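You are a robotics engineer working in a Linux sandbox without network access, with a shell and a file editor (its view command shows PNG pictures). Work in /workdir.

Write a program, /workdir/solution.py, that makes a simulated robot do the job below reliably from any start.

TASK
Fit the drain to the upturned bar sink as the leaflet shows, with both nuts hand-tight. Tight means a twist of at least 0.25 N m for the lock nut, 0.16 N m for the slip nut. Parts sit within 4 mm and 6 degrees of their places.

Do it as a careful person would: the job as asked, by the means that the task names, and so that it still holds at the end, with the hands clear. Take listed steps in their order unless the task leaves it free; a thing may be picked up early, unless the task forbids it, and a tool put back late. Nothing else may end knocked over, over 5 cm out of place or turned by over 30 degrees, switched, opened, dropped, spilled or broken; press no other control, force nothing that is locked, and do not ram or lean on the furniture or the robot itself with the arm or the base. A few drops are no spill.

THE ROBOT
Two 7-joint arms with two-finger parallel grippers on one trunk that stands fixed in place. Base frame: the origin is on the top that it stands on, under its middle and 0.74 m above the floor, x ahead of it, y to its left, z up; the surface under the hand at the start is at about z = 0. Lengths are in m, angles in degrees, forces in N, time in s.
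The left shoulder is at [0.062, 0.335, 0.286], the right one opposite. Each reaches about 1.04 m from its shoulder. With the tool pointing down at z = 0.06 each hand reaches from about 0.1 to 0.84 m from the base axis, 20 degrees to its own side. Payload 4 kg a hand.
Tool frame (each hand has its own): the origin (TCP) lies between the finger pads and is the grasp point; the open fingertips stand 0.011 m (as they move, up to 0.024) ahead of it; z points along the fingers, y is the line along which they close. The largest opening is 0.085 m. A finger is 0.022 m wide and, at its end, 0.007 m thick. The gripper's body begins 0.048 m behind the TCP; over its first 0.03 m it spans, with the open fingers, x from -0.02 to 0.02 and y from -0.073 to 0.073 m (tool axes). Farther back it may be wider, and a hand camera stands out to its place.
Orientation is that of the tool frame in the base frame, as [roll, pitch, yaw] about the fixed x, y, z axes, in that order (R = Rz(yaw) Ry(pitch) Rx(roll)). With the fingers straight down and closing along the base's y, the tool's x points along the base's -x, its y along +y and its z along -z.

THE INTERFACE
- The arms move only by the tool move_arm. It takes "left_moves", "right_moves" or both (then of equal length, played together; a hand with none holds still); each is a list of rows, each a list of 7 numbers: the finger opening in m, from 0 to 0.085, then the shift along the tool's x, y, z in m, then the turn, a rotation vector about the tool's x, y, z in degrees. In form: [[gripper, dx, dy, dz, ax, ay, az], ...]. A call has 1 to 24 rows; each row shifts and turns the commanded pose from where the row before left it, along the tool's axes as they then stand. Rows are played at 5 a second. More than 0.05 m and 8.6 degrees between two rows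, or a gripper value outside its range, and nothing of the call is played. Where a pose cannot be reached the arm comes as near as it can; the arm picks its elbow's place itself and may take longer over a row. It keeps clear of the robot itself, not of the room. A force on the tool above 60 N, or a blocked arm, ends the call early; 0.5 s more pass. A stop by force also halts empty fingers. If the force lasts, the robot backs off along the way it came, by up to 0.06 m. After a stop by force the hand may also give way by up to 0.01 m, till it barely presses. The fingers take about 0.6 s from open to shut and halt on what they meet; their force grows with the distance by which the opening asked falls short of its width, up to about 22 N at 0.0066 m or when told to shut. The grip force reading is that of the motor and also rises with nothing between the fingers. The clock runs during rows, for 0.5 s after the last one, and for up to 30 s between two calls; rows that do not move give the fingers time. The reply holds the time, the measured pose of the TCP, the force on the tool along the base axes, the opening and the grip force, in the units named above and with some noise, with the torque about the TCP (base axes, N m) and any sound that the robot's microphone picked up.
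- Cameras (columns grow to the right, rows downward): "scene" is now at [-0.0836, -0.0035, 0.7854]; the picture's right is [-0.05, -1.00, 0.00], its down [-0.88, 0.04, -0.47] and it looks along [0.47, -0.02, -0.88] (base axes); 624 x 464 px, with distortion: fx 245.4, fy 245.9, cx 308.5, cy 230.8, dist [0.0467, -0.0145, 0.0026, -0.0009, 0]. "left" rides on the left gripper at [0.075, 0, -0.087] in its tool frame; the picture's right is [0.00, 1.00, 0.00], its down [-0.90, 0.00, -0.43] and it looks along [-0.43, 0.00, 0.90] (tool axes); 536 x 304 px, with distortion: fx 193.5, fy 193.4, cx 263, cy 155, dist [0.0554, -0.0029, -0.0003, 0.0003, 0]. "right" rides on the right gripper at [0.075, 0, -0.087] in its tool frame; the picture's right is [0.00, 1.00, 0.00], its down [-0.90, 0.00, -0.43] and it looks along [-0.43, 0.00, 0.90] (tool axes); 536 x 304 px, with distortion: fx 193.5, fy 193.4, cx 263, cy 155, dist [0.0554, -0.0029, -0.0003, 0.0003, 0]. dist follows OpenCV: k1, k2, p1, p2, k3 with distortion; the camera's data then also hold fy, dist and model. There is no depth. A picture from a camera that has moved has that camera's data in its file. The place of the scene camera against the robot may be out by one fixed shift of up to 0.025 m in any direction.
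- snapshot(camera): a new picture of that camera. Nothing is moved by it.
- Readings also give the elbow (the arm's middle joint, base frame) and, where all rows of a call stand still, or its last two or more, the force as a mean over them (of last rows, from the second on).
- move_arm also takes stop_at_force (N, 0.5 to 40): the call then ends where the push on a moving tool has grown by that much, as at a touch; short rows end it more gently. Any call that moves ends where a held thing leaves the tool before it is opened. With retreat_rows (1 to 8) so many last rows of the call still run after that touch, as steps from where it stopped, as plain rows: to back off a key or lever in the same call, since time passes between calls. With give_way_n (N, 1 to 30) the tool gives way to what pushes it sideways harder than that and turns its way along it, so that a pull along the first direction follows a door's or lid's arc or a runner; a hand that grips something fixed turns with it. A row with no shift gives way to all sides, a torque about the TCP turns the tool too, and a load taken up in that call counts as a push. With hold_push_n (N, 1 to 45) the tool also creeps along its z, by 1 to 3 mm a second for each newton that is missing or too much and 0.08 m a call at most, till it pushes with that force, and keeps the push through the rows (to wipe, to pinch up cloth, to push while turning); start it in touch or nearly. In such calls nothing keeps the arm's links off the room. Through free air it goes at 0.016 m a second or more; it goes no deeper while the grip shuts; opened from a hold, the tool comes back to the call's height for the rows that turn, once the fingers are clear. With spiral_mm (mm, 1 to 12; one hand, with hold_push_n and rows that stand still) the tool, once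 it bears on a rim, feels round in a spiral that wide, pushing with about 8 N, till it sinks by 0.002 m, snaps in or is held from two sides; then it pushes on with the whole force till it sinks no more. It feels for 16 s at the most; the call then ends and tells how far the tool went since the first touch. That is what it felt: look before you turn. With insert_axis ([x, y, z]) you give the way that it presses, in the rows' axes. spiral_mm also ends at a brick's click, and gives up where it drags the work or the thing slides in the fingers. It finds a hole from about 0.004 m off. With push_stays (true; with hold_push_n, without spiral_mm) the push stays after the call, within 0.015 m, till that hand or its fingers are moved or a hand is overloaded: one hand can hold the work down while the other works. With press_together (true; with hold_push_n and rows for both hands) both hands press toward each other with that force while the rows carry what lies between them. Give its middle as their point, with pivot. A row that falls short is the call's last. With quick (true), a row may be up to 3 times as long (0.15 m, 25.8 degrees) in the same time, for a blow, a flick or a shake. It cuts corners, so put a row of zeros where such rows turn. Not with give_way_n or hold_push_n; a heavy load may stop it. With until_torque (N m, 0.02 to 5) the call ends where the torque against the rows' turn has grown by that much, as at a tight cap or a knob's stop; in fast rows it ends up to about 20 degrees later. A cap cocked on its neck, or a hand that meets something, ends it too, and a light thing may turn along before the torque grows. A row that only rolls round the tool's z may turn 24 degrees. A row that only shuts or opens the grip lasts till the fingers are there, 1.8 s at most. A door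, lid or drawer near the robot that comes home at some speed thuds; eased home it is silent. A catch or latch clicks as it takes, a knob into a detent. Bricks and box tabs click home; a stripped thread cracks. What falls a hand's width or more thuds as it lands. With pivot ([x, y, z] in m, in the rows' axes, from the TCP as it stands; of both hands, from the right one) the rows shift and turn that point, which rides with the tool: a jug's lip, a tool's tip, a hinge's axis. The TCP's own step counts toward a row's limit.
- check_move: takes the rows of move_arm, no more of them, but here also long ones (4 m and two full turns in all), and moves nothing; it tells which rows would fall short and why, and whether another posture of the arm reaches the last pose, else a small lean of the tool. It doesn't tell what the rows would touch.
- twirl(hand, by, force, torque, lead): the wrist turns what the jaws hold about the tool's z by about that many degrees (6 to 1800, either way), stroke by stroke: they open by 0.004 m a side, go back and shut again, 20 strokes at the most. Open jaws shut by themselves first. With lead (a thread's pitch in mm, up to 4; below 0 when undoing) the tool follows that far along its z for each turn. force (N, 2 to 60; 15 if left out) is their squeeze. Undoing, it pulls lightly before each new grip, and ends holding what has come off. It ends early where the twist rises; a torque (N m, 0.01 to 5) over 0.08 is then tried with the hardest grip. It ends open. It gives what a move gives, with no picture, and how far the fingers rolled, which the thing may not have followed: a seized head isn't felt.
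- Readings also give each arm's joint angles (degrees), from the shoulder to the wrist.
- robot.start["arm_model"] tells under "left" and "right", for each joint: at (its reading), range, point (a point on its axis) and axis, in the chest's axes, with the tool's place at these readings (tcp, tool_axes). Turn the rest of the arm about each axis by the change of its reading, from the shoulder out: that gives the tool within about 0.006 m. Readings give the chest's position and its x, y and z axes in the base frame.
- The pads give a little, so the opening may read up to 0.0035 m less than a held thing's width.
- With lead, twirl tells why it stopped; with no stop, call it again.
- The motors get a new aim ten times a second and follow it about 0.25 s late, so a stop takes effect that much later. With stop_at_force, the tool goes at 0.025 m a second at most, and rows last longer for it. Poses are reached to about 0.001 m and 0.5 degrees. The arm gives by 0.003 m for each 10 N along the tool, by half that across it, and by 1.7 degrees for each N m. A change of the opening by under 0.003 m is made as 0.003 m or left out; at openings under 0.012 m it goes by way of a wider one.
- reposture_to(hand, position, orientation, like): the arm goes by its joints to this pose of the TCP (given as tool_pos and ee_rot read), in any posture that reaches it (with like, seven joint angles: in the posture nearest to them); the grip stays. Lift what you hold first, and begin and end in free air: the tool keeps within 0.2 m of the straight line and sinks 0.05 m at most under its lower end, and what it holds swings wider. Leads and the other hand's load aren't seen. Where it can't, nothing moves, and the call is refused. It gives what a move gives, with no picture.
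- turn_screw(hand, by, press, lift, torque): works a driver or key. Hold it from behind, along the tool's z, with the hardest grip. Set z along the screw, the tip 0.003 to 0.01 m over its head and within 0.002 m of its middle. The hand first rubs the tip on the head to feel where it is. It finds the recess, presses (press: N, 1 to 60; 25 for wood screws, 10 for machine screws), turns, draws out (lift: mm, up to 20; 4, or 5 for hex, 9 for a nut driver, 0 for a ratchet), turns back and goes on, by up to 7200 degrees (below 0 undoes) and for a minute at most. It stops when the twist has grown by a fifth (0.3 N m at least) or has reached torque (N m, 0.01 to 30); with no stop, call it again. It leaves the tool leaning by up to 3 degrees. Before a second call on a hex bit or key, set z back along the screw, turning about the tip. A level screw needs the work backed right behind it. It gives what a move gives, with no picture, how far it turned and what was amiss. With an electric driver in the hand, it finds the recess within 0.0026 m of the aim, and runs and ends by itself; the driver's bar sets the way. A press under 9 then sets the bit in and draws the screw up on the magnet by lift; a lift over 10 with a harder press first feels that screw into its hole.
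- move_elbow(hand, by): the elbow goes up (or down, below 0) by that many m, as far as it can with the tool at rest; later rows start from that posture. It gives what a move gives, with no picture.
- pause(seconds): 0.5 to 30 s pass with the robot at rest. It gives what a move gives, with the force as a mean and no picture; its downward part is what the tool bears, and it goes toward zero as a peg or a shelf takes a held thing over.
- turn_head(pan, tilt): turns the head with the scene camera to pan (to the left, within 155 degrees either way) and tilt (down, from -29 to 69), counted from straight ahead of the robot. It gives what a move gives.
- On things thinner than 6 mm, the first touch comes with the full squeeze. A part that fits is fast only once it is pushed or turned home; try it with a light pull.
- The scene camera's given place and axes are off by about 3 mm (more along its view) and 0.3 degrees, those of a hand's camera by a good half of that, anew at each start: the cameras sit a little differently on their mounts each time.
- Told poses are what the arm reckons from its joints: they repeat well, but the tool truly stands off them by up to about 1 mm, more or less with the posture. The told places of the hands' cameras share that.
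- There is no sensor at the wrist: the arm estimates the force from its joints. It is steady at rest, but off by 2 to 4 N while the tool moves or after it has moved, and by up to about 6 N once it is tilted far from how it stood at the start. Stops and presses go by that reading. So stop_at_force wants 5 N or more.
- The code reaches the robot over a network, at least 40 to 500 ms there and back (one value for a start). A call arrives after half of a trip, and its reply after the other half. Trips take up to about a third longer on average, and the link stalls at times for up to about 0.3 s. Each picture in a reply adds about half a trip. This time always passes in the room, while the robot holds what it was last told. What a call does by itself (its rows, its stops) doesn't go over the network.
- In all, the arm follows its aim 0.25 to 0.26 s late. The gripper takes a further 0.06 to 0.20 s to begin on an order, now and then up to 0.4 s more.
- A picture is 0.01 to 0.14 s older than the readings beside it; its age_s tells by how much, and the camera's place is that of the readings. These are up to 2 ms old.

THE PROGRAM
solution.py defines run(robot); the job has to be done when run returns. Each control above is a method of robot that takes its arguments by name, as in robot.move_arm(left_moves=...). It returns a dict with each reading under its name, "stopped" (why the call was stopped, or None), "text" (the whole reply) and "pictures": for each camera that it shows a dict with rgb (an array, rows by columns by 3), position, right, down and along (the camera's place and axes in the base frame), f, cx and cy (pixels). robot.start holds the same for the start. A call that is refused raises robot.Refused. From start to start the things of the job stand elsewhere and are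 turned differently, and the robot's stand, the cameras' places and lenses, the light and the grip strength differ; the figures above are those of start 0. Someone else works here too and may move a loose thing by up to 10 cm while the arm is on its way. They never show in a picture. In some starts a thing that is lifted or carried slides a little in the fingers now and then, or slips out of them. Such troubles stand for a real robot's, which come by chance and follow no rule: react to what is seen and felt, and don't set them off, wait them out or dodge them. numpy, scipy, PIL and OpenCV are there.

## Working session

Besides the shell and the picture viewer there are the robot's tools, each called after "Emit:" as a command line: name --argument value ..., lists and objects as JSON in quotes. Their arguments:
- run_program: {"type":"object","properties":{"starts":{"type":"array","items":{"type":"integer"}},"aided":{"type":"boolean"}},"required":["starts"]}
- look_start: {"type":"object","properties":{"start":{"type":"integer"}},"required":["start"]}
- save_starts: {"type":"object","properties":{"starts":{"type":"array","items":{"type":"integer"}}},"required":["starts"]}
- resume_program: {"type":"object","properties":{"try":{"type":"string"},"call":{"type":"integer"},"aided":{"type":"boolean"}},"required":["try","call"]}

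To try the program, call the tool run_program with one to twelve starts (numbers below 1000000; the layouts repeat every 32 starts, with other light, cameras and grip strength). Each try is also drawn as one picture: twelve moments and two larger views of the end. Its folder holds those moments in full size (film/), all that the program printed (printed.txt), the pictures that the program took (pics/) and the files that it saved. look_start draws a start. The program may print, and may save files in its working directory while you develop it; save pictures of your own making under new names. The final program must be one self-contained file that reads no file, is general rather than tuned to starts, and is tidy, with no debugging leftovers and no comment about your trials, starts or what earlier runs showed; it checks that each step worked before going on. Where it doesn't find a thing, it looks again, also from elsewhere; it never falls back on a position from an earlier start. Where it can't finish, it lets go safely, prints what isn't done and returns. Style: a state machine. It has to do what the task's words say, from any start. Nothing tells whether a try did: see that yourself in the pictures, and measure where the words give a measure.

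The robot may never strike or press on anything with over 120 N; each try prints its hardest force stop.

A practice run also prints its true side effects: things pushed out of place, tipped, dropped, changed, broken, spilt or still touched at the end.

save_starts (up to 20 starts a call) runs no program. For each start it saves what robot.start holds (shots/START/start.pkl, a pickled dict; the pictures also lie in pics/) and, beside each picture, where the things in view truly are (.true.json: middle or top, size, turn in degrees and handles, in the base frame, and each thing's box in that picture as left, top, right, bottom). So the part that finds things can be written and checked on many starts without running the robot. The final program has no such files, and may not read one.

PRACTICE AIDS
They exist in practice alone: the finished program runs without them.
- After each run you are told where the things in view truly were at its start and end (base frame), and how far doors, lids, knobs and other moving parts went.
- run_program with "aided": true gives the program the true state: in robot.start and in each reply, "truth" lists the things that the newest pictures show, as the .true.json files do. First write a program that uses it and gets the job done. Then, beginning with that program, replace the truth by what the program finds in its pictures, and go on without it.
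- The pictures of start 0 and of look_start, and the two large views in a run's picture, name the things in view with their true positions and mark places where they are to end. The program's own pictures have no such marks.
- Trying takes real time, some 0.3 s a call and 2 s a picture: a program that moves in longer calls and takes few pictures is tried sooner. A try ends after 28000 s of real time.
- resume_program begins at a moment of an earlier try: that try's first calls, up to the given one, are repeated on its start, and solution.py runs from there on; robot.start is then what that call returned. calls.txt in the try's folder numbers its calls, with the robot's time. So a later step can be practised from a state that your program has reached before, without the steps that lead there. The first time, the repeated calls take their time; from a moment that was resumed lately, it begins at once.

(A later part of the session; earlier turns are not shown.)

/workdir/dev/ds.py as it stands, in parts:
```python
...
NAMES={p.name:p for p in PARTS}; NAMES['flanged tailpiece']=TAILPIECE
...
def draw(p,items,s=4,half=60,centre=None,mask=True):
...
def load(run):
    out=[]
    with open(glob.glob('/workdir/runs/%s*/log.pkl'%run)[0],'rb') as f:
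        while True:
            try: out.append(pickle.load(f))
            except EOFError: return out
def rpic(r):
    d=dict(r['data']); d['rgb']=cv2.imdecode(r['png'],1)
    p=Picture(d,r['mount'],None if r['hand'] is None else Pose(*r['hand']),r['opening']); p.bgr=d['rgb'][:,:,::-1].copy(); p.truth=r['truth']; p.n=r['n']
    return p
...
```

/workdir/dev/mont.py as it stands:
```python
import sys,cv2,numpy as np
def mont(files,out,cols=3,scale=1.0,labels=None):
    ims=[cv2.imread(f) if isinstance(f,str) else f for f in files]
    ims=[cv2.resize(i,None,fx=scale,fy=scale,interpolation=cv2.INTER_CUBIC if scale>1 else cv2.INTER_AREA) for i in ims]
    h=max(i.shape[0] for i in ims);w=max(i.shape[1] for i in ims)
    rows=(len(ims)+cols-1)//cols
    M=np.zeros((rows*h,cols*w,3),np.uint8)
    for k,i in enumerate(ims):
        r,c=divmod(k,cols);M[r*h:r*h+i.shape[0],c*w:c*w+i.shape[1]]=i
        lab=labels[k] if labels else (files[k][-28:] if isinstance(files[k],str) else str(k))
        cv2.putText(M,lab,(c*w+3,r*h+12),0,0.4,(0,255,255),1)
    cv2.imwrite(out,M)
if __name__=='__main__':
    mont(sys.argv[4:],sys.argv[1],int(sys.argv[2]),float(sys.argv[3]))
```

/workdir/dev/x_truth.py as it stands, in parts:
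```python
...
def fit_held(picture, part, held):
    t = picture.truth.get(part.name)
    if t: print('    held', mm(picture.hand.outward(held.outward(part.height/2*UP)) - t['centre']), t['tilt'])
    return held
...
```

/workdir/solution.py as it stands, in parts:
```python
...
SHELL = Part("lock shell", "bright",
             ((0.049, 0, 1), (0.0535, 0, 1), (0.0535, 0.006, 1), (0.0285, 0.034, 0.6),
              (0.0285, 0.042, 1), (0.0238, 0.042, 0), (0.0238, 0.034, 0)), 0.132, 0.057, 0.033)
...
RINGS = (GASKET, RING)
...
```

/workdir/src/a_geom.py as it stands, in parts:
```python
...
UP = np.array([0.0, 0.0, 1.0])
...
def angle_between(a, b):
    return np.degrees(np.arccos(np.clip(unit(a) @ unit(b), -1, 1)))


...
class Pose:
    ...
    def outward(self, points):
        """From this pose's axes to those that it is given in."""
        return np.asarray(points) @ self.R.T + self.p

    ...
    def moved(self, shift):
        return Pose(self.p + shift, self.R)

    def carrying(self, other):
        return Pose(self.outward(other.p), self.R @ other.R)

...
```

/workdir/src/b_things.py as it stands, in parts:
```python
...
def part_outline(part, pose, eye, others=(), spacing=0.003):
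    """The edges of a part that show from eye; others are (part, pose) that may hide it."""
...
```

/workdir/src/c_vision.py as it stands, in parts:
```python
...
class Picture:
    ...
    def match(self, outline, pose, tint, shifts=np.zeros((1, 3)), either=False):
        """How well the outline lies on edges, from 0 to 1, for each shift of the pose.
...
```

View /workdir/dev/m.png

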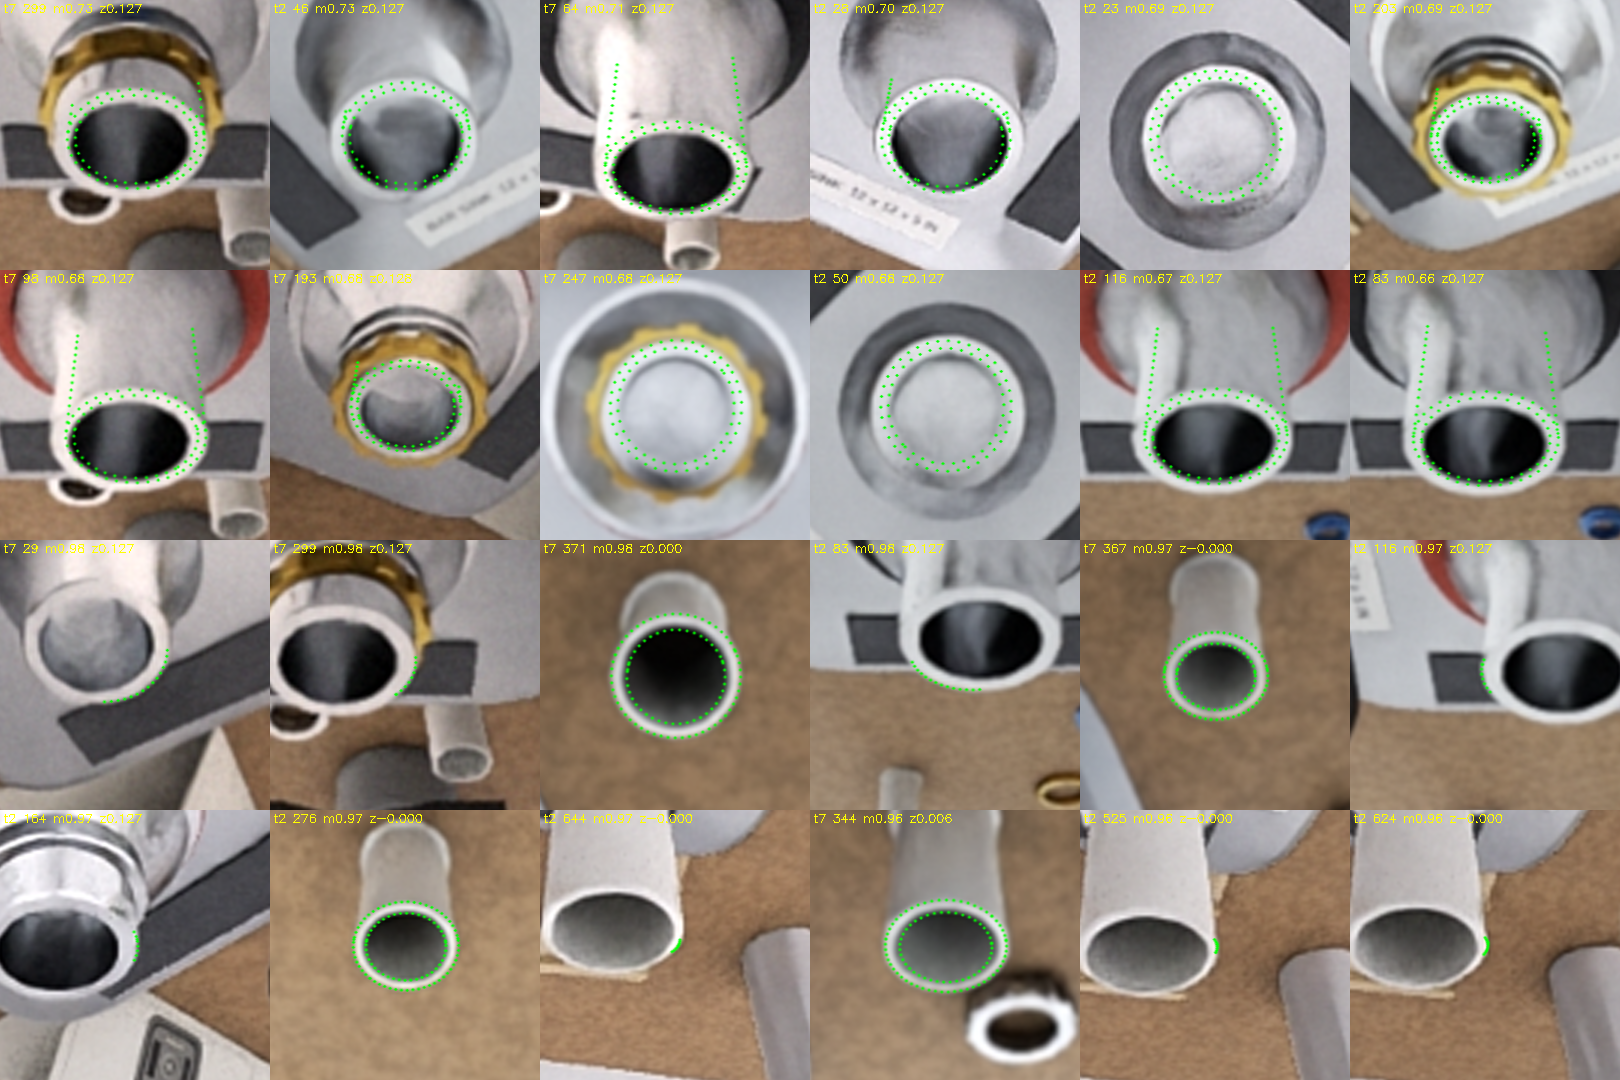

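```bash
cd /workdir; grep -l "left the tool" runs/*/printed.txt runs/*/calls.txt; for f in $(grep -l "left the tool" runs/*/printed.txt); do echo "=== $f"; grep -B6 -A4 "left the tool" $f | cut -c1-170 | head -40; done; for d in runs/01[2-8]*; do echo "== $d"; head -30 $d/printed.txt | cut -c1-170; done | head -150
```

```text
runs/007_start0/printed.txt
runs/008_start13/printed.txt
runs/009_start13/printed.txt
runs/010_start13/printed.txt
runs/011_start13/printed.txt
runs/011_start5/printed.txt
runs/022_start7/printed.txt
=== runs/007_start0/printed.txt
go [ 0.301  -0.322   0.0535] r [0.3016, -0.3222, 0.0542] [179.9, 0.0, 180.0] F [-2.0, -0.8, 1.0] M [0.22, -0.38, 0.12] o 0.0752 0.0 t 51.9 
   truth lock shell [0.301, -0.322, 0.021] -14.0 0 [0.0, 0.042]
grip 0.000 r [0.3018, -0.3223, 0.0544] [179.9, 0.0, 180.0] F [-1.7, -0.9, 1.3] M [0.3, -0.37, 0.11] o 0.057 22.0 t 54.0 
   truth lock shell [0.301, -0.322, 0.021] -14.0 0 [0.0, 0.042]
go [ 0.301 -0.322  0.3  ] r [0.2996, -0.3209, 0.3002] [-180.0, -0.1, -179.9] F [-0.8, -1.1, -1.2] M [0.27, -0.26, -0.23] o 0.057 21.4 t 56.6 
   truth lock shell [0.299, -0.321, 0.268] -14.0 0 [0.247, 0.289]
   >> move_arm ['stopped in row 8 (right hand): the held thing left the tool; the commanded pose is now the measured one']
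go [ 0.36 -0.03  0.3 ] r [0.3609, -0.0305, 0.2996] [-179.7, -0.1, -179.9] F [-1.2, 0.3, 0.0] M [-0.01, -0.36, 0.01] o 0.0024 2.7 t 59.4 stopped in row 8 (right hand): the
   truth lock shell [0.365, -0.026, 0.18] -9.0 22 [0.132, 0.228]
   >> move_arm ["stopped in row 8 (right hand): the force on the tool changed by as much as was asked; the commanded pose now lies on the row's line, as far along as the 
go [ 0.36 -0.03  0.17] r [0.3608, -0.0302, 0.2321] [-179.9, -0.1, -180.0] F [-1.7, 0.1, 0.7] M [0.04, -0.4, 0.01] o 0.0 17.9 t 63.5 stopped in row 8 (right hand): the for
   truth lock shell [0.364, -0.026, 0.179] -7.0 21 [0.132, 0.226]
=== runs/008_start13/printed.txt
go [ 0.2977 -0.2758  0.0521] r [0.2983, -0.2759, 0.0523] [180.0, 1.7, 14.3] F [0.8, 1.5, 1.1] M [-0.28, 0.13, -0.04] o 0.0751 0.0 t 55.1 
   q [30.1, 25.9, 22.7, 141.8, -31.7, 18.4, 35.5] [0.2241, -0.2421, 0.6631]
grip 0.000 r [0.2983, -0.2759, 0.0524] [180.0, 1.6, 13.9] F [1.0, 0.8, 0.7] M [-0.11, 0.08, -0.04] o 0.0581 21.2 t 56.8 
   truth lock shell [0.297, -0.276, 0.021] -75.0 0 [0.0, 0.042]
go [ 0.2983 -0.2759  0.0824] r [0.2984, -0.276, 0.083] [-179.9, 1.6, 13.9] F [-0.3, 1.1, -2.2] M [-0.2, -0.06, -0.09] o 0.0581 21.2 t 57.9 
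   truth lock shell [0.297, -0.276, 0.052] -75.0 0 [0.031, 0.073]
   >> move_arm ['heard: thud', 'stopped in row 6 (right hand): the held thing left the tool; the commanded pose is now the measured one']
go [ 0.2983 -0.2759  0.3224] r [0.2985, -0.2753, 0.3208] [179.8, 1.5, 13.8] F [-0.8, 0.0, 1.4] M [-0.05, -0.16, 0.01] o 0.0 16.4 t 60.1 stopped in row 6 (right hand): the
   truth lock shell [0.297, -0.28, 0.021] -76.0 0 [0.0, 0.042]
   q [55.7, -10.4, 35.5, 111.6, 6.1, 78.5, -8.2] [0.025, -0.3932, 0.6999]
go [ 0.3613 -0.0299  0.2724] r [0.3613, -0.0308, 0.2727] [-179.9, 1.6, 13.9] F [0.7, -0.2, -0.5] M [0.02, 0.01, -0.08] o 0.0 16.3 t 63.0 
   truth lock shell [0.297, -0.28, 0.021] -76.0 0 [0.0, 0.042]
=== runs/009_start13/printed.txt
go [ 0.2967 -0.2758  0.1104] r [0.2964, -0.276, 0.1106] [-180.0, 2.1, 13.8] F [-0.2, 0.6, -1.3] M [-0.04, -0.08, 0.0] o 0.0581 21.0 t 62.0 
   truth lock shell [0.297, -0.276, 0.081] -75.0 0 [0.06, 0.102]
go [ 0.2967 -0.2758  0.1504] r [0.297, -0.2759, 0.1508] [-180.0, 2.1, 13.8] F [-0.6, 0.8, -2.4] M [-0.07, -0.16, 0.0] o 0.0581 20.7 t 63.6 
   truth lock shell [0.297, -0.276, 0.121] -75.0 0 [0.1, 0.142]
go [ 0.2967 -0.2758  0.2004] r [0.2969, -0.2758, 0.2006] [179.6, 2.1, 13.8] F [-0.4, 0.6, -1.1] M [-0.08, -0.17, -0.03] o 0.0581 20.7 t 65.3 
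   truth lock shell [0.297, -0.276, 0.171] -75.0 0 [0.15, 0.192]
   >> move_arm ['stopped in row 5 (right hand): the held thing left the tool; the commanded pose is now the measured one']
go [ 0.2967 -0.2758  0.2504] r [0.2965, -0.2756, 0.2419] [-179.9, 2.0, 13.9] F [-0.2, 0.4, -0.5] M [0.01, -0.05, -0.02] o 0.0 16.2 t 67.1 stopped in row 5 (right hand): t
   truth lock shell [0.289, -0.254, 0.021] -81.0 0 [0.0, 0.042]
=== runs/010_start13/printed.txt
go [ 0.448  -0.413   0.0207] r [0.4486, -0.4138, 0.021] [179.9, -0.1, -11.4] F [-0.5, 0.5, 1.4] M [0.0, -0.16, 0.02] o 0.0751 0.1 t 96.6 
   q [10.0, 41.7, 31.9, 117.0, -40.7, 32.4, 39.5] [0.339, -0.287, 0.5979]
grip 0.000 r [0.4488, -0.4137, 0.0221] [179.9, -0.2, -11.4] F [0.6, 0.7, 4.0] M [-0.05, 0.11, 0.0] o 0.0573 20.8 t 98.3 
   truth lock nut [0.448, -0.414, 0.005] 114.0 0 [0.0, 0.009]
go [ 0.4488 -0.4137  0.0521] r [0.4489, -0.4134, 0.0519] [179.9, -0.2, -11.4] F [-0.1, 0.7, -0.9] M [-0.04, -0.05, -0.02] o 0.0573 20.9 t 99.6 
   truth lock nut [0.448, -0.413, 0.034] 114.0 0 [0.03, 0.039]
   >> move_arm ['heard: thud', 'stopped in row 7 (right hand): the held thing left the tool; the commanded pose is now the measured one']
go [ 0.4488 -0.4137  0.2921] r [0.4482, -0.4139, 0.2921] [-180.0, -0.2, -11.4] F [-0.2, 0.1, 0.6] M [0.06, -0.06, -0.06] o 0.0374 2.8 t 102.0 stopped in row 7 (right hand
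   truth lock nut [0.442, -0.427, 0.024] 113.0 46 [-0.004, 0.052]
   q [26.9, 16.7, 51.8, 95.5, -13.6, 74.2, 16.1] [0.1757, -0.2802, 0.6869]
go [ 0.3608 -0.0307  0.2621] r [0.3597, -0.0319, 0.2616] [-179.9, -0.1, -11.4] F [0.2, 0.6, 0.6] M [-0.11, -0.07, -0.11] o 0.0 16.5 t 105.5 
   q [72.2, 19.9, 37.8, 94.5, -12.8, 69.8, -43.0] [0.1109, -0.1921, 0.68]
--
   truth lock nut [0.454, -0.42, 0.035] 109.0 0 [0.03, 0.039]
go [ 0.4542 -0.4201  0.291 ] r [0.4542, -0.42, 0.2914] [-180.0, -0.3, -12.7] F [-1.2, 0.6, -0.7] M [-0.15, -0.26, -0.05] o 0.0573 20.9 t 118.8 
   truth lock nut [0.453, -0.42, 0.275] 109.0 0 [0.27, 0.279]
   q [25.9, 18.0, 52.5, 94.4, -14.8, 74.6, 16.5] [0.1851, -0.278, 0.6841]
go [ 0.3612 -0.0301  0.261 ] r [0.3594, -0.0306, 0.2603] [-179.9, -0.2, -12.7] F [0.0, 0.5, -0.5] M [-0.07, -0.11, 0.07] o 0.0573 21.2 t 122.5 
   q [73.1, 20.1, 38.9, 94.7, -13.2, 69.6, -44.0] [0.11, -0.1899, 0.68]
   >> move_arm ['stopped in row 4 (right hand): the held thing left the tool; the commanded pose is now the measured one']
go [ 0.3612 -0.0301  0.221 ] r [0.3617, -0.0318, 0.221] [-179.9, -0.3, -12.7] F [-0.4, -0.2, 2.1] M [0.1, -0.09, -0.03] o 0.0296 2.8 t 124.1 stopped in row 4 (right hand)
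   truth lock nut [0.36, -0.03, 0.187] 111.0 0 [0.183, 0.192]
go [ 0.3612 -0.0301  0.191 ] r [0.3607, -0.0299, 0.1908] [-180.0, -0.2, -12.7] F [-0.6, 0.1, 2.1] M [-0.09, -0.05, -0.01] o 0.0 15.7 t 128.0 
   truth lock nut [0.36, -0.03, 0.187] 111.0 0 [0.183, 0.192]
   >> twirl ['fingers rolled: 0.0', 'strokes: 0', 'stopped: the jaws are shut, and hold nothing']
=== runs/011_start13/printed.txt
   truth lock nut [0.448, -0.413, 0.033] 113.0 0 [0.029, 0.038]
   >> move_arm ['heard: thud', 'stopped in row 11 (right hand): the held thing left the tool; the commanded pose is now the measured one']
   >> move_arm ['heard: thud', 'stopped in row 10 (right hand): the held thing left the tool; the commanded pose is now the measured one']
w0.0573 f21 kept 31.5 s
w0.0570 f21 LOST in move 0 at 2.8 s z 0.240 stopped in row 11 
w0.0573 f21 LOST in move 2 at 8.3 s z 0.241 stopped in row 10 
=== runs/011_start5/printed.txt
   truth lock nut [0.354, -0.626, 0.035] -29.0 0 [0.03, 0.04]
   >> move_arm ['heard: thud', 'stopped in row 8 (right hand): the held thing left the tool; the commanded pose is now the measured one']
   truth lock nut [0.355, -0.627, 0.035] -42.0 0 [0.03, 0.039]
w0.0575 f32 kept 37.2 s
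w0.0575 f32 LOST in move 4 at 14.0 s z 0.183 stopped in row 8 (
w0.0580 f32 kept 37.9 s
=== runs/022_start7/printed.txt
== place [tailpiece washer] call 271 t=550
     >> check  m and 1.0 degrees; no clear posture reaches the last pose from here; it does with the tool turned by [-12.0, -3.0, -8.0] degrees about the base axes)
     >> check 7, 18, 19, 20, 21, 22 (row 9: the arm would meet the robot's body; short by 0.014 m and 2.0 degrees; another posture of the arm reaches the last pose)
    281 left travel [ 0.297 -0.233  0.255] yaw 30 lean -32 q [57, 47, 13, 54, -40, 89, -73]
    held [1.0, 0.4, 0.4] 0
    282 locate_sink True [291.6, -236.3] yaw 134.6 err [0.6, -1.3]
     >> 284 move_arm ['stopped in row 1 (left hand): the held thing left the tool; the commanded pose is now the measured one']
Setback: the tailpiece washer slipped out of the jaws.
== recover [tailpiece washer] call 284 t=578
== check [tailpiece washer] call 285 t=579
    288 left travel [ 0.334 -0.194  0.287] yaw 45 lean -22 q [60, 38, 20, 61, -34, 84, -85]
== runs/012_start13
go [ 0.36 -0.03  0.24] r [0.3595, -0.0298, 0.2397] [179.6, -0.3, -12.3] F [0.2, 1.0, -1.4] M [-0.25, -0.04, -0.02] o 0.0703 0.0 t 125.5 
go [ 0.36   -0.03    0.2025] r [0.3602, -0.0298, 0.2024] [-180.0, 0.3, -11.7] F [0.1, 1.3, 2.1] M [-0.2, -0.13, 0.04] o 0.0699 0.0 t 126.9 
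   truth lock nut [0.351, -0.032, 0.191] 110.0 31 [0.169, 0.212]
   >> twirl ['fingers rolled: 500.0', 'strokes: 4']
twirl r [0.3598, -0.0294, 0.2003] [179.4, 0.4, -151.7] F [-0.9, -0.1, 0.4] M [-0.04, -0.13, -0.07] o 0.0729 0.0 t 163.2 
   q [80.1, 27.4, 51.4, 101.7, -24.6, 62.2, -171.8] [0.1021, -0.1361, 0.6569]
   truth lock shell [0.36, -0.03, 0.153] -74.0 0 [0.131, 0.174]
   truth lock nut [0.361, -0.029, 0.189] -35.0 19 [0.172, 0.206]
   truth bar sink [0.36, -0.03, 0.097] -90.0 0 [0.0, 0.193]
   >> twirl ['fingers rolled: 500.0', 'strokes: 4']
twirl r [0.3599, -0.0289, 0.1983] [179.9, 1.0, -111.5] F [-0.8, 1.6, 0.3] M [-0.29, -0.12, 0.04] o 0.0718 0.0 t 210.9 
   q [74.6, 25.1, 42.3, 101.9, -20.0, 59.7, -136.4] [0.115, -0.1562, 0.665]
   truth lock shell [0.36, -0.03, 0.153] -74.0 0 [0.131, 0.174]
   truth lock nut [0.36, -0.03, 0.185] -166.0 0 [0.181, 0.19]
   truth bar sink [0.36, -0.03, 0.097] -90.0 0 [0.0, 0.193]
   >> twirl ['fingers rolled: 500.0', 'strokes: 4']
twirl r [0.3601, -0.0292, 0.1947] [-179.4, 0.8, -71.0] F [0.8, 0.4, 0.4] M [-0.08, 0.04, 0.07] o 0.071 0.1 t 258.2 
   q [71.7, 24.5, 38.0, 102.3, -18.1, 58.4, -97.9] [0.122, -0.1629, 0.667]
   truth lock shell [0.36, -0.03, 0.153] -74.0 0 [0.131, 0.174]
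   truth lock nut [0.36, -0.03, 0.182] 53.0 0 [0.178, 0.187]
   truth bar sink [0.36, -0.03, 0.097] -90.0 0 [0.0, 0.193]
   >> twirl ['fingers rolled: 500.0', 'strokes: 6']
twirl r [0.3596, -0.0305, 0.1926] [179.3, 0.4, -151.1] F [-1.2, 0.2, -0.2] M [-0.11, -0.14, 0.04] o 0.071 0.0 t 303.8 
   q [74.4, 25.6, 42.4, 102.5, -20.6, 59.2, -175.2] [0.117, -0.1529, 0.6631]
   truth lock shell [0.36, -0.031, 0.153] -138.0 0 [0.132, 0.174]
   truth lock nut [0.36, -0.031, 0.179] -88.0 0 [0.175, 0.184]
   truth bar sink [0.36, -0.031, 0.097] -90.0 0 [0.0, 0.193]
== runs/013_start13
   >> twirl ['fingers rolled: 141.0', 'strokes: 3', 'stopped: the twist at the wrist rose to the torque asked for']
twirl r [0.3596, -0.0301, 0.1925] [-179.8, 0.5, -83.9] F [-0.8, 1.3, 1.1] M [-0.17, -0.15, -0.16] o 0.0722 0.1 t 330.7 the twist at the wrist rose to the torque asked for
   q [61.0, 22.8, 22.5, 101.8, -10.6, 57.0, -118.2] [0.145, -0.188, 0.6729]
   truth lock shell [0.359, -0.031, 0.153] -154.0 0 [0.132, 0.174]
   truth lock nut [0.359, -0.031, 0.178] 117.0 0 [0.174, 0.183]
   truth bar sink [0.359, -0.031, 0.097] -90.0 0 [0.0, 0.193]
   >> twirl ['fingers rolled: 1.0', 'strokes: 2', 'stopped: the twist at the wrist rose to the torque asked for']
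twirl r [0.3595, -0.03, 0.1927] [-179.8, 0.5, -98.1] F [-0.1, 0.6, 1.5] M [-0.04, 0.02, -0.08] o 0.0725 0.0 t 342.6 the twist at the wrist rose to the torque asked for
   q [63.4, 23.1, 25.7, 102.0, -12.0, 57.1, -131.2] [0.1399, -0.183, 0.6721]
   truth lock shell [0.359, -0.031, 0.153] -154.0 0 [0.132, 0.174]
   truth lock nut [0.359, -0.031, 0.178] 115.0 0 [0.174, 0.183]
   truth bar sink [0.359, -0.031, 0.097] -90.0 0 [0.0, 0.193]
go [ 0.36 -0.03  0.3 ] r [0.3604, -0.0306, 0.3005] [-179.8, 0.6, -98.1] F [-0.9, 1.0, 0.5] M [-0.09, -0.17, -0.02] o 0.0751 0.0 t 344.1 
pick tailpiece washer tilt 0
go [ 0.39 -0.53  0.3 ] r [0.3876, -0.5303, 0.3005] [-179.9, -0.1, -30.9] F [0.5, 1.8, 0.5] M [-0.32, 0.05, 0.0] o 0.0603 0.0 t 347.8 
   q [-15.2, 11.2, 20.2, 95.7, -4.1, 73.7, 5.3] [0.139, -0.3582, 0.698]
go [ 0.39   -0.53    0.1071] r [0.3891, -0.5302, 0.106] [-180.0, 0.1, -31.0] F [0.1, 0.9, 1.3] M [-0.16, 0.02, -0.01] o 0.0603 0.0 t 349.4 
   truth tailpiece washer [0.39, -0.53, 0.006] -53.0 0 [0.0, 0.012]
go [ 0.39   -0.53    0.0271] r [0.39, -0.5292, 0.0274] [-180.0, 0.2, -30.5] F [0.5, -0.4, 1.8] M [0.08, 0.07, 0.01] o 0.0603 0.2 t 351.7 
   q [-22.9, 37.2, 11.7, 118.3, -16.1, 26.1, 16.3] [0.293, -0.4338, 0.62]
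grip 0.000 r [0.3903, -0.5294, 0.0278] [-180.0, 0.1, -30.5] F [0.5, -0.4, 2.1] M [0.09, 0.05, 0.0] o 0.034 20.6 t 352.9 
   truth tailpiece washer [0.391, -0.529, 0.006] -53.0 0 [0.0, 0.012]
go [ 0.3903 -0.5294  0.0578] r [0.3906, -0.5294, 0.0576] [-180.0, 0.1, -30.5] F [0.0, 1.5, -0.8] M [-0.22, -0.08, 0.0] o 0.034 21.3 t 354.1 
   truth tailpiece washer [0.391, -0.53, 0.036] -53.0 0 [0.03, 0.042]
go [ 0.3903 -0.5294  0.2978] r [0.3904, -0.5287, 0.2965] [-179.9, 0.1, -30.5] F [-0.4, 0.7, 1.4] M [-0.07, -0.02, 0.06] o 0.0333 20.9 t 357.0 
   truth tailpiece washer [0.39, -0.529, 0.274] -46.0 0 [0.268, 0.28]
   q [-15.7, 11.7, 19.2, 95.8, -4.1, 73.3, 5.2] [0.143, -0.3591, 0.6969]
go [ 0.3603 -0.0294  0.2678] r [0.3608, -0.0305, 0.2664] [179.9, 0.2, -30.7] F [0.1, -0.3, 0.4] M [0.0, -0.01, 0.04] o 0.0333 20.8 t 361.1 
   q [36.3, 18.7, -11.3, 92.0, 3.7, 69.9, -79.0] [0.171, -0.2549, 0.6851]
go [ 0.3603 -0.0294  0.2278] r [0.3608, -0.03, 0.2267] [179.9, -0.2, -30.3] F [-0.4, 0.3, 2.1] M [-0.03, -0.12, -0.03] o 0.0333 20.5 t 362.6 
== runs/014_start13
pick flanged tailpiece tilt 22
go [ 0.2103 -0.1408  0.3   ] r [0.21, -0.1417, 0.2996] [-180.0, -0.3, 53.0] F [1.0, 1.3, 1.6] M [-0.25, 0.08, -0.01] o 0.0599 0.1 t 371.3 
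   q [30.6, -8.4, -17.3, 115.1, -2.6, 72.6, 6.1] [0.008, -0.367, 0.7021]
go [ 0.1694 -0.1944  0.1444] r [0.1691, -0.1952, 0.1447] [-179.8, 22.4, 52.8] F [-0.4, 2.4, 0.2] M [-0.4, -0.14, 0.05] o 0.0599 0.1 t 373.0 
   truth flanged tailpiece [0.146, -0.225, 0.038] 103.0 0 [0.0, 0.076]
go [ 0.1512 -0.2182  0.0703] r [0.1513, -0.2175, 0.0699] [-180.0, 21.8, 52.6] F [0.0, 1.6, 1.2] M [-0.26, -0.19, 0.01] o 0.0599 0.0 t 375.4 
   q [38.6, 27.7, -16.6, 139.7, 11.6, 36.1, -13.0] [0.2151, -0.2131, 0.6589]
grip 0.000 r [0.1514, -0.2178, 0.0707] [-180.0, 21.8, 52.2] F [-0.3, 0.7, 0.7] M [-0.15, -0.15, 0.0] o 0.0377 20.9 t 376.6 
   truth flanged tailpiece [0.146, -0.226, 0.038] 103.0 0 [0.0, 0.076]
go [ 0.1514 -0.2178  0.1007] r [0.1513, -0.2172, 0.1006] [-180.0, 21.8, 52.2] F [-0.4, 0.9, -0.7] M [-0.16, -0.18, 0.04] o 0.0377 21.0 t 377.7 
   truth flanged tailpiece [0.146, -0.225, 0.068] 103.0 0 [0.03, 0.106]
go [ 0.1514 -0.2178  0.3407] r [0.151, -0.2183, 0.3405] [-180.0, 21.8, 52.3] F [-0.8, 2.0, -1.2] M [-0.38, -0.21, 0.05] o 0.0377 20.4 t 380.0 
   truth flanged tailpiece [0.145, -0.226, 0.308] 103.0 0 [0.27, 0.346]
   q [29.1, -6.2, -19.3, 109.8, -0.5, 97.8, 4.4] [0.0209, -0.3579, 0.7039]
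go [ 0.3654 -0.0228  0.3107] r [0.3655, -0.0212, 0.3096] [-180.0, 21.8, 52.3] F [-0.8, -0.3, 0.5] M [0.03, -0.32, -0.04] o 0.0377 21.1 t 382.5 
   q [37.4, 35.5, -18.5, 62.1, 10.1, 105.7, -1.6] [0.2561, -0.187, 0.6289]
go [ 0.3654 -0.0228  0.2807] r [0.3656, -0.0237, 0.2813] [-180.0, 21.8, 52.3] F [-0.9, 0.8, 0.9] M [-0.1, -0.24, 0.07] o 0.0377 21.0 t 383.7 
   truth flanged tailpiece [0.36, -0.032, 0.248] 103.0 0 [0.21, 0.286]
   >> move_arm ["stopped in row 11 (right hand): the force on the tool changed by as much as was asked; the commanded pose now lies on the row's line, as far along as the
go [ 0.3654 -0.0228  0.2557] r [0.3656, -0.0227, 0.2655] [-180.0, 21.8, 52.3] F [0.2, 1.6, 1.0] M [-0.2, 0.02, 0.04] o 0.0377 20.3 t 386.7 stopped in row 11 (right hand):
   truth tailpiece washer [0.36, -0.031, 0.196] -53.0 0 [0.19, 0.202]
   truth flanged tailpiece [0.36, -0.031, 0.233] 103.0 0 [0.195, 0.271]
grip 0.060 r [0.3656, -0.0227, 0.2655] [-180.0, 21.8, 52.3] F [0.1, 1.7, 0.5] M [-0.21, 0.01, 0.04] o 0.0603 0.0 t 388.0 
   truth flanged tailpiece [0.36, -0.031, 0.233] 103.0 0 [0.195, 0.271]
go [ 0.3656 -0.0227  0.3655] r [0.3654, -0.0222, 0.3653] [179.7, 21.7, 51.7] F [-0.3, 1.1, -0.8] M [-0.23, -0.14, 0.09] o 0.0603 0.1 t 389.4 
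   truth tailpiece washer [0.36, -0.031, 0.196] -53.0 0 [0.191, 0.202]
   truth flanged tailpiece [0.36, -0.031, 0.233] 103.0 0 [0.195, 0.271]
== runs/015_start13
pick slip nut tilt 10
go [ 0.3024 -0.4262  0.3   ] r [0.3031, -0.4267, 0.2997] [-179.6, 0.3, -20.7] F [0.3, 1.1, 1.0] M [-0.12, -0.03, -0.06] o 0.0751 0.1 t 392.5 
   q [-6.1, -5.5, 14.8, 113.1, 1.1, 72.6, -0.2] [0.021, -0.331, 0.7051]
go [ 0.2732 -0.4151  0.1031] r [0.2733, -0.4163, 0.1029] [179.5, 10.0, -20.7] F [-0.6, 0.2, 1.9] M [-0.02, -0.2, 0.07] o 0.0751 0.0 t 394.1 
   truth slip nut [0.257, -0.409, 0.008] 103.0 0 [0.0, 0.015]
go [ 0.2602 -0.4102  0.0243] r [0.2603, -0.4106, 0.0244] [180.0, 9.9, -20.9] F [-1.0, 1.7, 2.1] M [-0.33, -0.23, 0.03] o 0.0751 0.1 t 396.4 
   q [-15.9, 32.5, 8.0, 139.9, -12.5, 18.1, 14.4] [0.277, -0.3968, 0.6401]
grip 0.000 r [0.2604, -0.4106, 0.0245] [-180.0, 9.7, -21.0] F [-0.6, 0.6, 0.8] M [-0.2, -0.16, -0.02] o 0.057 21.0 t 397.9 
   truth slip nut [0.257, -0.409, 0.008] 103.0 0 [0.0, 0.015]
go [ 0.2604 -0.4106  0.0545] r [0.2613, -0.4108, 0.0549] [-180.0, 9.7, -21.0] F [-1.3, -0.4, -0.7] M [0.01, -0.25, -0.02] o 0.057 21.3 t 399.0 
   truth slip nut [0.258, -0.41, 0.038] 103.0 0 [0.03, 0.045]
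go [ 0.2604 -0.4106  0.2945] r [0.2593, -0.4105, 0.2941] [-179.9, 9.7, -21.0] F [0.2, 0.7, -1.0] M [-0.14, -0.06, 0.07] o 0.057 20.5 t 401.0 
   truth slip nut [0.256, -0.41, 0.273] 103.0 1 [0.265, 0.282]
   q [-6.5, -4.5, 14.5, 114.1, 1.0, 79.9, -0.4] [0.0281, -0.332, 0.7051]
go [ 0.3629 -0.0326  0.3045] r [0.3621, -0.0314, 0.304] [-179.9, 9.8, -20.9] F [-2.0, 1.0, 1.6] M [-0.21, -0.38, 0.0] o 0.057 20.9 t 403.9 
   q [28.7, 20.6, -13.9, 83.2, -4.0, 81.2, -62.1] [0.1909, -0.2638, 0.6799]
go [ 0.3629 -0.0326  0.3045] r [0.3632, -0.0329, 0.3039] [-180.0, 9.8, -20.9] F [-2.6, 1.7, 1.0] M [-0.31, -0.47, -0.01] o 0.057 21.1 t 404.7 
   truth slip nut [0.36, -0.032, 0.283] 103.0 1 [0.275, 0.292]
go [ 0.3629 -0.0326  0.2795] r [0.363, -0.0329, 0.2787] [-180.0, 9.8, -20.9] F [-0.2, 0.0, 2.8] M [0.0, -0.22, 0.05] o 0.057 20.8 t 408.1 
   truth tailpiece washer [0.36, -0.031, 0.196] -53.0 0 [0.19, 0.202]
   truth flanged tailpiece [0.36, -0.032, 0.233] 99.0 0 [0.195, 0.271]
   truth slip nut [0.36, -0.033, 0.258] 103.0 1 [0.25, 0.266]
   >> move_arm ["stopped in row 17 (right hand): the force on the tool changed by as much as was asked; the commanded pose now lies on the row's line, as far along as the
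go [ 0.3629 -0.0326  0.2145] r [0.3629, -0.0332, 0.2243] [-180.0, 9.3, -20.9] F [-1.3, 1.1, 1.8] M [-0.19, -0.23, 0.01] o 0.057 21.1 t 412.3 stopped in row 17 (right hand
   truth flanged tailpiece [0.36, -0.032, 0.233] 99.0 0 [0.195, 0.271]
   truth slip nut [0.36, -0.033, 0.204] 103.0 2 [0.195, 0.212]
grip 0.070 r [0.3629, -0.0333, 0.2242] [-180.0, 9.3, -20.9] F [-0.5, 1.3, 0.9] M [-0.23, -0.11, 0.04] o 0.0703 0.1 t 413.4 
   truth flanged tailpiece [0.359, -0.031, 0.233] 98.0 0 [0.195, 0.271]
   truth slip nut [0.359, -0.031, 0.199] 103.0 0 [0.192, 0.207]
go [ 0.3629 -0.0333  0.3242] r [0.3628, -0.0333, 0.3248] [179.8, 9.5, -21.5] F [-0.9, 0.8, 0.0] M [-0.13, -0.14, -0.07] o 0.0703 0.1 t 414.7 
== runs/016_start13
go [ 0.3535 -0.0367  0.3556] r [0.3543, -0.0358, 0.3559] [-179.9, 0.3, 44.6] F [-1.4, -0.3, -0.5] M [-0.05, -0.19, -0.07] o 0.0736 0.1 t 417.3 
go [ 0.3535 -0.0367  0.3356] r [0.353, -0.0377, 0.3352] [179.8, -45.4, 45.1] F [2.3, -1.5, 3.4] M [0.04, 0.53, 0.2] o 0.0736 0.1 t 419.2 
   q [24.2, -11.8, -16.2, 128.8, -18.8, 18.1, 19.1] [-0.0182, -0.371, 0.697]
go [ 0.3535 -0.0367  0.2156] r [0.3539, -0.0364, 0.2157] [179.9, -44.4, 45.1] F [1.3, -0.9, 4.0] M [-0.03, 0.5, 0.24] o 0.0733 0.1 t 424.6 
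   q [76.5, 4.6, 34.5, 144.7, 16.5, -13.5, -15.7] [0.075, -0.2949, 0.705]
   truth tailpiece washer [0.36, -0.03, 0.196] -53.0 0 [0.191, 0.202]
   truth flanged tailpiece [0.36, -0.031, 0.233] 100.0 0 [0.195, 0.271]
   truth slip nut [0.36, -0.031, 0.199] 103.0 0 [0.192, 0.207]
   >> check_move ['right hand would fall short: row 23 (row 23: joint 5, 6 at its end (1 is at the shoulder); short by 0.002 m and 4.0 degrees; another posture of the arm
   >> check_move ['right hand would fall short: row 13, 14, 15, 16, 17, 18, 19, 20, 21, 22, 23 (row 13: the arm would meet the other arm; short by 0.001 m and 5.0 degrees
go [0.3  0.2  0.33] l [0.2998, 0.2, 0.3295] [179.9, 0.2, -90.2] F [-0.6, 0.9, -1.2] M [-0.32, 0.01, 0.19] o 0.0847 0.0 t 426.0 
arc 315 Mz -0.06 err [ 0.6 -1.1 -1.3] r [0.3655, -0.0378, 0.2143] [179.4, -45.0, 135.8] F [-0.9, 0.3, 2.7] M [-0.22, -0.39, -0.06] o 0.0736 0.1 t 429.8 
   q [21.8, 34.4, 8.2, 95.3, 137.5, -81.7, -40.0] [0.2831, -0.2471, 0.633]
grip 0.000 r [0.3662, -0.0375, 0.2155] [179.2, -45.0, 135.9] F [1.8, 0.3, 4.2] M [-0.14, -0.16, -0.07] o 0.0573 21.0 t 431.5 
   truth slip nut [0.359, -0.031, 0.199] 104.0 0 [0.192, 0.207]
arc 275 Mz 0.15 err [ 0.2 -1.  -0.1] r [0.3601, -0.04, 0.2152] [179.7, -44.8, 94.9] F [3.1, -2.4, 4.9] M [-0.21, -0.2, 0.12] o 0.0573 21.0 t 433.6 
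   q [22.3, 18.6, 11.9, 124.2, 114.6, -55.0, -48.0] [0.1869, -0.2838, 0.6839]
arc 235 Mz 0.34 err [-0.4 -0.2 -0.3] r [0.3542, -0.0378, 0.2148] [180.0, -44.6, 54.8] F [4.2, -3.7, 5.1] M [-0.25, 0.41, 0.29] o 0.0573 20.6 t 435.6 
   q [39.3, 5.6, 6.0, 143.3, 54.0, -19.1, -37.2] [0.0959, -0.308, 0.7052]
arc 195 Mz 0.22 err [-0.5 -0.6 -0.4] r [0.351, -0.0337, 0.2144] [-179.8, -45.0, 15.2] F [3.0, -4.1, 5.9] M [-0.13, 0.76, 0.18] o 0.0573 20.9 t 439.0 
   q [89.6, 11.3, 21.5, 136.9, -94.7, -30.9, 49.6] [0.066, -0.2449, 0.6979]
   truth tailpiece washer [0.36, -0.03, 0.196] -53.0 0 [0.191, 0.202]
   truth flanged tailpiece [0.36, -0.03, 0.233] 100.0 0 [0.195, 0.271]
   truth slip nut [0.36, -0.03, 0.198] -17.0 0 [0.191, 0.206]
   truth bar sink [0.36, -0.03, 0.097] -90.0 0 [0.0, 0.193]
grip 0.072 r [0.351, -0.0314, 0.214] [-179.1, -45.2, 14.8] F [2.3, -1.6, 2.4] M [0.19, 0.52, 0.23] o 0.0725 0.0 t 440.1 
   truth slip nut [0.36, -0.03, 0.198] -17.0 0 [0.191, 0.206]
arc 315 Mz -0.04 err [-0.7 -1.2  0.5] r [0.3642, -0.0379, 0.2153] [-179.5, -45.0, 134.7] F [-2.0, 0.9, 3.1] M [-0.33, -0.51, -0.03] o 0.0725 0.0 t 446.5 
   q [15.3, 34.4, -2.0, 94.9, 141.7, -78.8, -45.0] [0.291, -0.272, 0.6332]
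grip 0.000 r [0.366, -0.0368, 0.2159] [-179.9, -45.1, 134.7] F [-0.2, 2.1, 4.3] M [-0.14, -0.44, -0.16] o 0.0577 20.6 t 448.2 
== runs/017_start13
```

```bash
cd /workdir; cat > dev/bheld.py <<'E'
from ds import *
ims=[];lab=[]
for run in sys.argv[1:]:
    last=None
    for r in load(run):
        if not r['load'] or r['hand'] is None: continue
        part=NAMES[r['part']]; t=r['truth'].get(part.name)
        if not t: continue
        p=rpic(r); held=Pose(*r['held'])
        if last==part: continue
        last=part
        out=[]
        for d in ([0,0,0],[0.003,0,0.002],[-0.002,0,-0.004]):
            h=fit_held(p,part,held.moved(np.array(d)))
            pose=p.hand.carrying(h)
            out.append('%s %.0f'%(np.round(1000*(pose.outward(part.height/2*UP)-t['centre'])@p.hand.R,1),angle_between(pose.axis,UP)))
        p0=p.hand.carrying(held)
        m=p.match(part_outline(part,pose,p.camera.p),pose,part.tint,either=True)[0]
        print(run[-6:],r['n'],'%-16s'%part.name,'grasp',np.round(1000*(p0.outward(part.height/2*UP)-t['centre'])@p.hand.R,1),t['tilt'],'m %.2f'%m,out)
        h=fit_held(p,part,held);pose=p.hand.carrying(h)
        ims.append(draw(p,[(part_outline(part,pose,p.camera.p),pose)],2,70 if part not in RINGS+(SHELL,) else 100,None,False));lab.append('%s %d %.2f'%(run[-2:],r['n'],m))
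mont(ims[:24],'dev/m.png',5,1,lab)
E
python3 dev/bheld.py 022_start7 022_start2 021_start1
```

```text
start7 49 rubber gasket    grasp [-0.4 -0.7  0. ] 0 m 0.90 ['[-0.1 -0.7  1.4] 1', '[-0.1 -0.7  1.4] 1', '[-0.1 -0.7  1.4] 1']
start7 84 friction ring    grasp [-0.8  0.6 -0.5] 0 m 0.94 ['[ 0.4  0.6 -0.5] 0', '[ 0.4  0.6 -0.5] 0', '[ 0.4  0.6 -0.5] 0']
start7 125 lock shell       grasp [-0.6 -0.1 -0.2] 0 m 0.65 ['[ 0.7 -0.1 -0.2] 0', '[ 0.7 -0.1 -0.2] 0', '[ 0.7 -0.1 -0.2] 0']
start7 179 lock nut         grasp [-0.  -0.7 -0.4] 0 m 0.79 ['[-1.6 -0.7 -0.1] 0', '[-1.6 -0.7 -0.1] 0', '[-1.6 -0.7 -0.1] 0']
start7 282 tailpiece washer grasp [ 0.8  0.2 -0.7] 0 m 0.94 ['[-1.9  0.2  3.3] 1', '[-1.9  0.2  3.3] 1', '[-1.9  0.2  3.3] 1']
start7 383 tailpiece        grasp [ 0.2  0.2 -0.1] 0 m 0.81 ['[1.  0.2 0.9] 0', '[1.  0.2 0.9] 0', '[1.  0.2 0.9] 0']
start7 429 slip nut         grasp [ 0.2 -0.3  0.5] 0 m 0.61 ['[ 1.8 -0.3 -1.6] 0', '[ 1.8 -0.3 -1.6] 0', '[ 1.8 -0.3 -1.6] 0']
start2 70 rubber gasket    grasp [-0.7  0.6  0.3] 0 m 0.97 ['[1.2 0.6 0.9] 1', '[1.2 0.6 0.9] 1', '[1.2 0.6 0.9] 1']
start2 101 friction ring    grasp [0.  1.3 0. ] 0 m 0.93 ['[1.2 1.3 0.9] 0', '[1.2 1.3 0.9] 0', '[1.2 1.3 0.9] 0']
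start2 150 lock shell       grasp [-0.1 -0.1 -0.1] 0 m 0.60 ['[-5.3 -0.1  4.8] 6', '[ 2.9 -0.1  1.9] 0', '[-5.3 -0.1  4.8] 6']
start2 190 lock nut         grasp [-0.8  0.   0.1] 0 m 0.67 ['[-0.6  0.   0.4] 1', '[-0.6  0.   0.4] 1', '[-0.6  0.   0.4] 1']
start2 256 tailpiece washer grasp [ 0.1 -0.3 -0.1] 0 m 0.89 ['[-1.9 -0.3  4.4] 5', '[-1.9 -0.3  4.4] 5', '[-1.9 -0.3  4.4] 5']
start2 291 tailpiece        grasp [-0.8 -0.2  0.2] 0 m 0.79 ['[-1.2 -0.2  2.4] 1', '[-1.2 -0.2  2.4] 1', '[-1.2 -0.2  2.4] 1']
start2 334 slip nut         grasp [-0.2 -0.3  0.3] 0 m 0.65 ['[-1.6 -0.3  2. ] 5', '[ 3.2 -0.3 -1.5] 16', '[-1.6 -0.3  2. ] 5']
```

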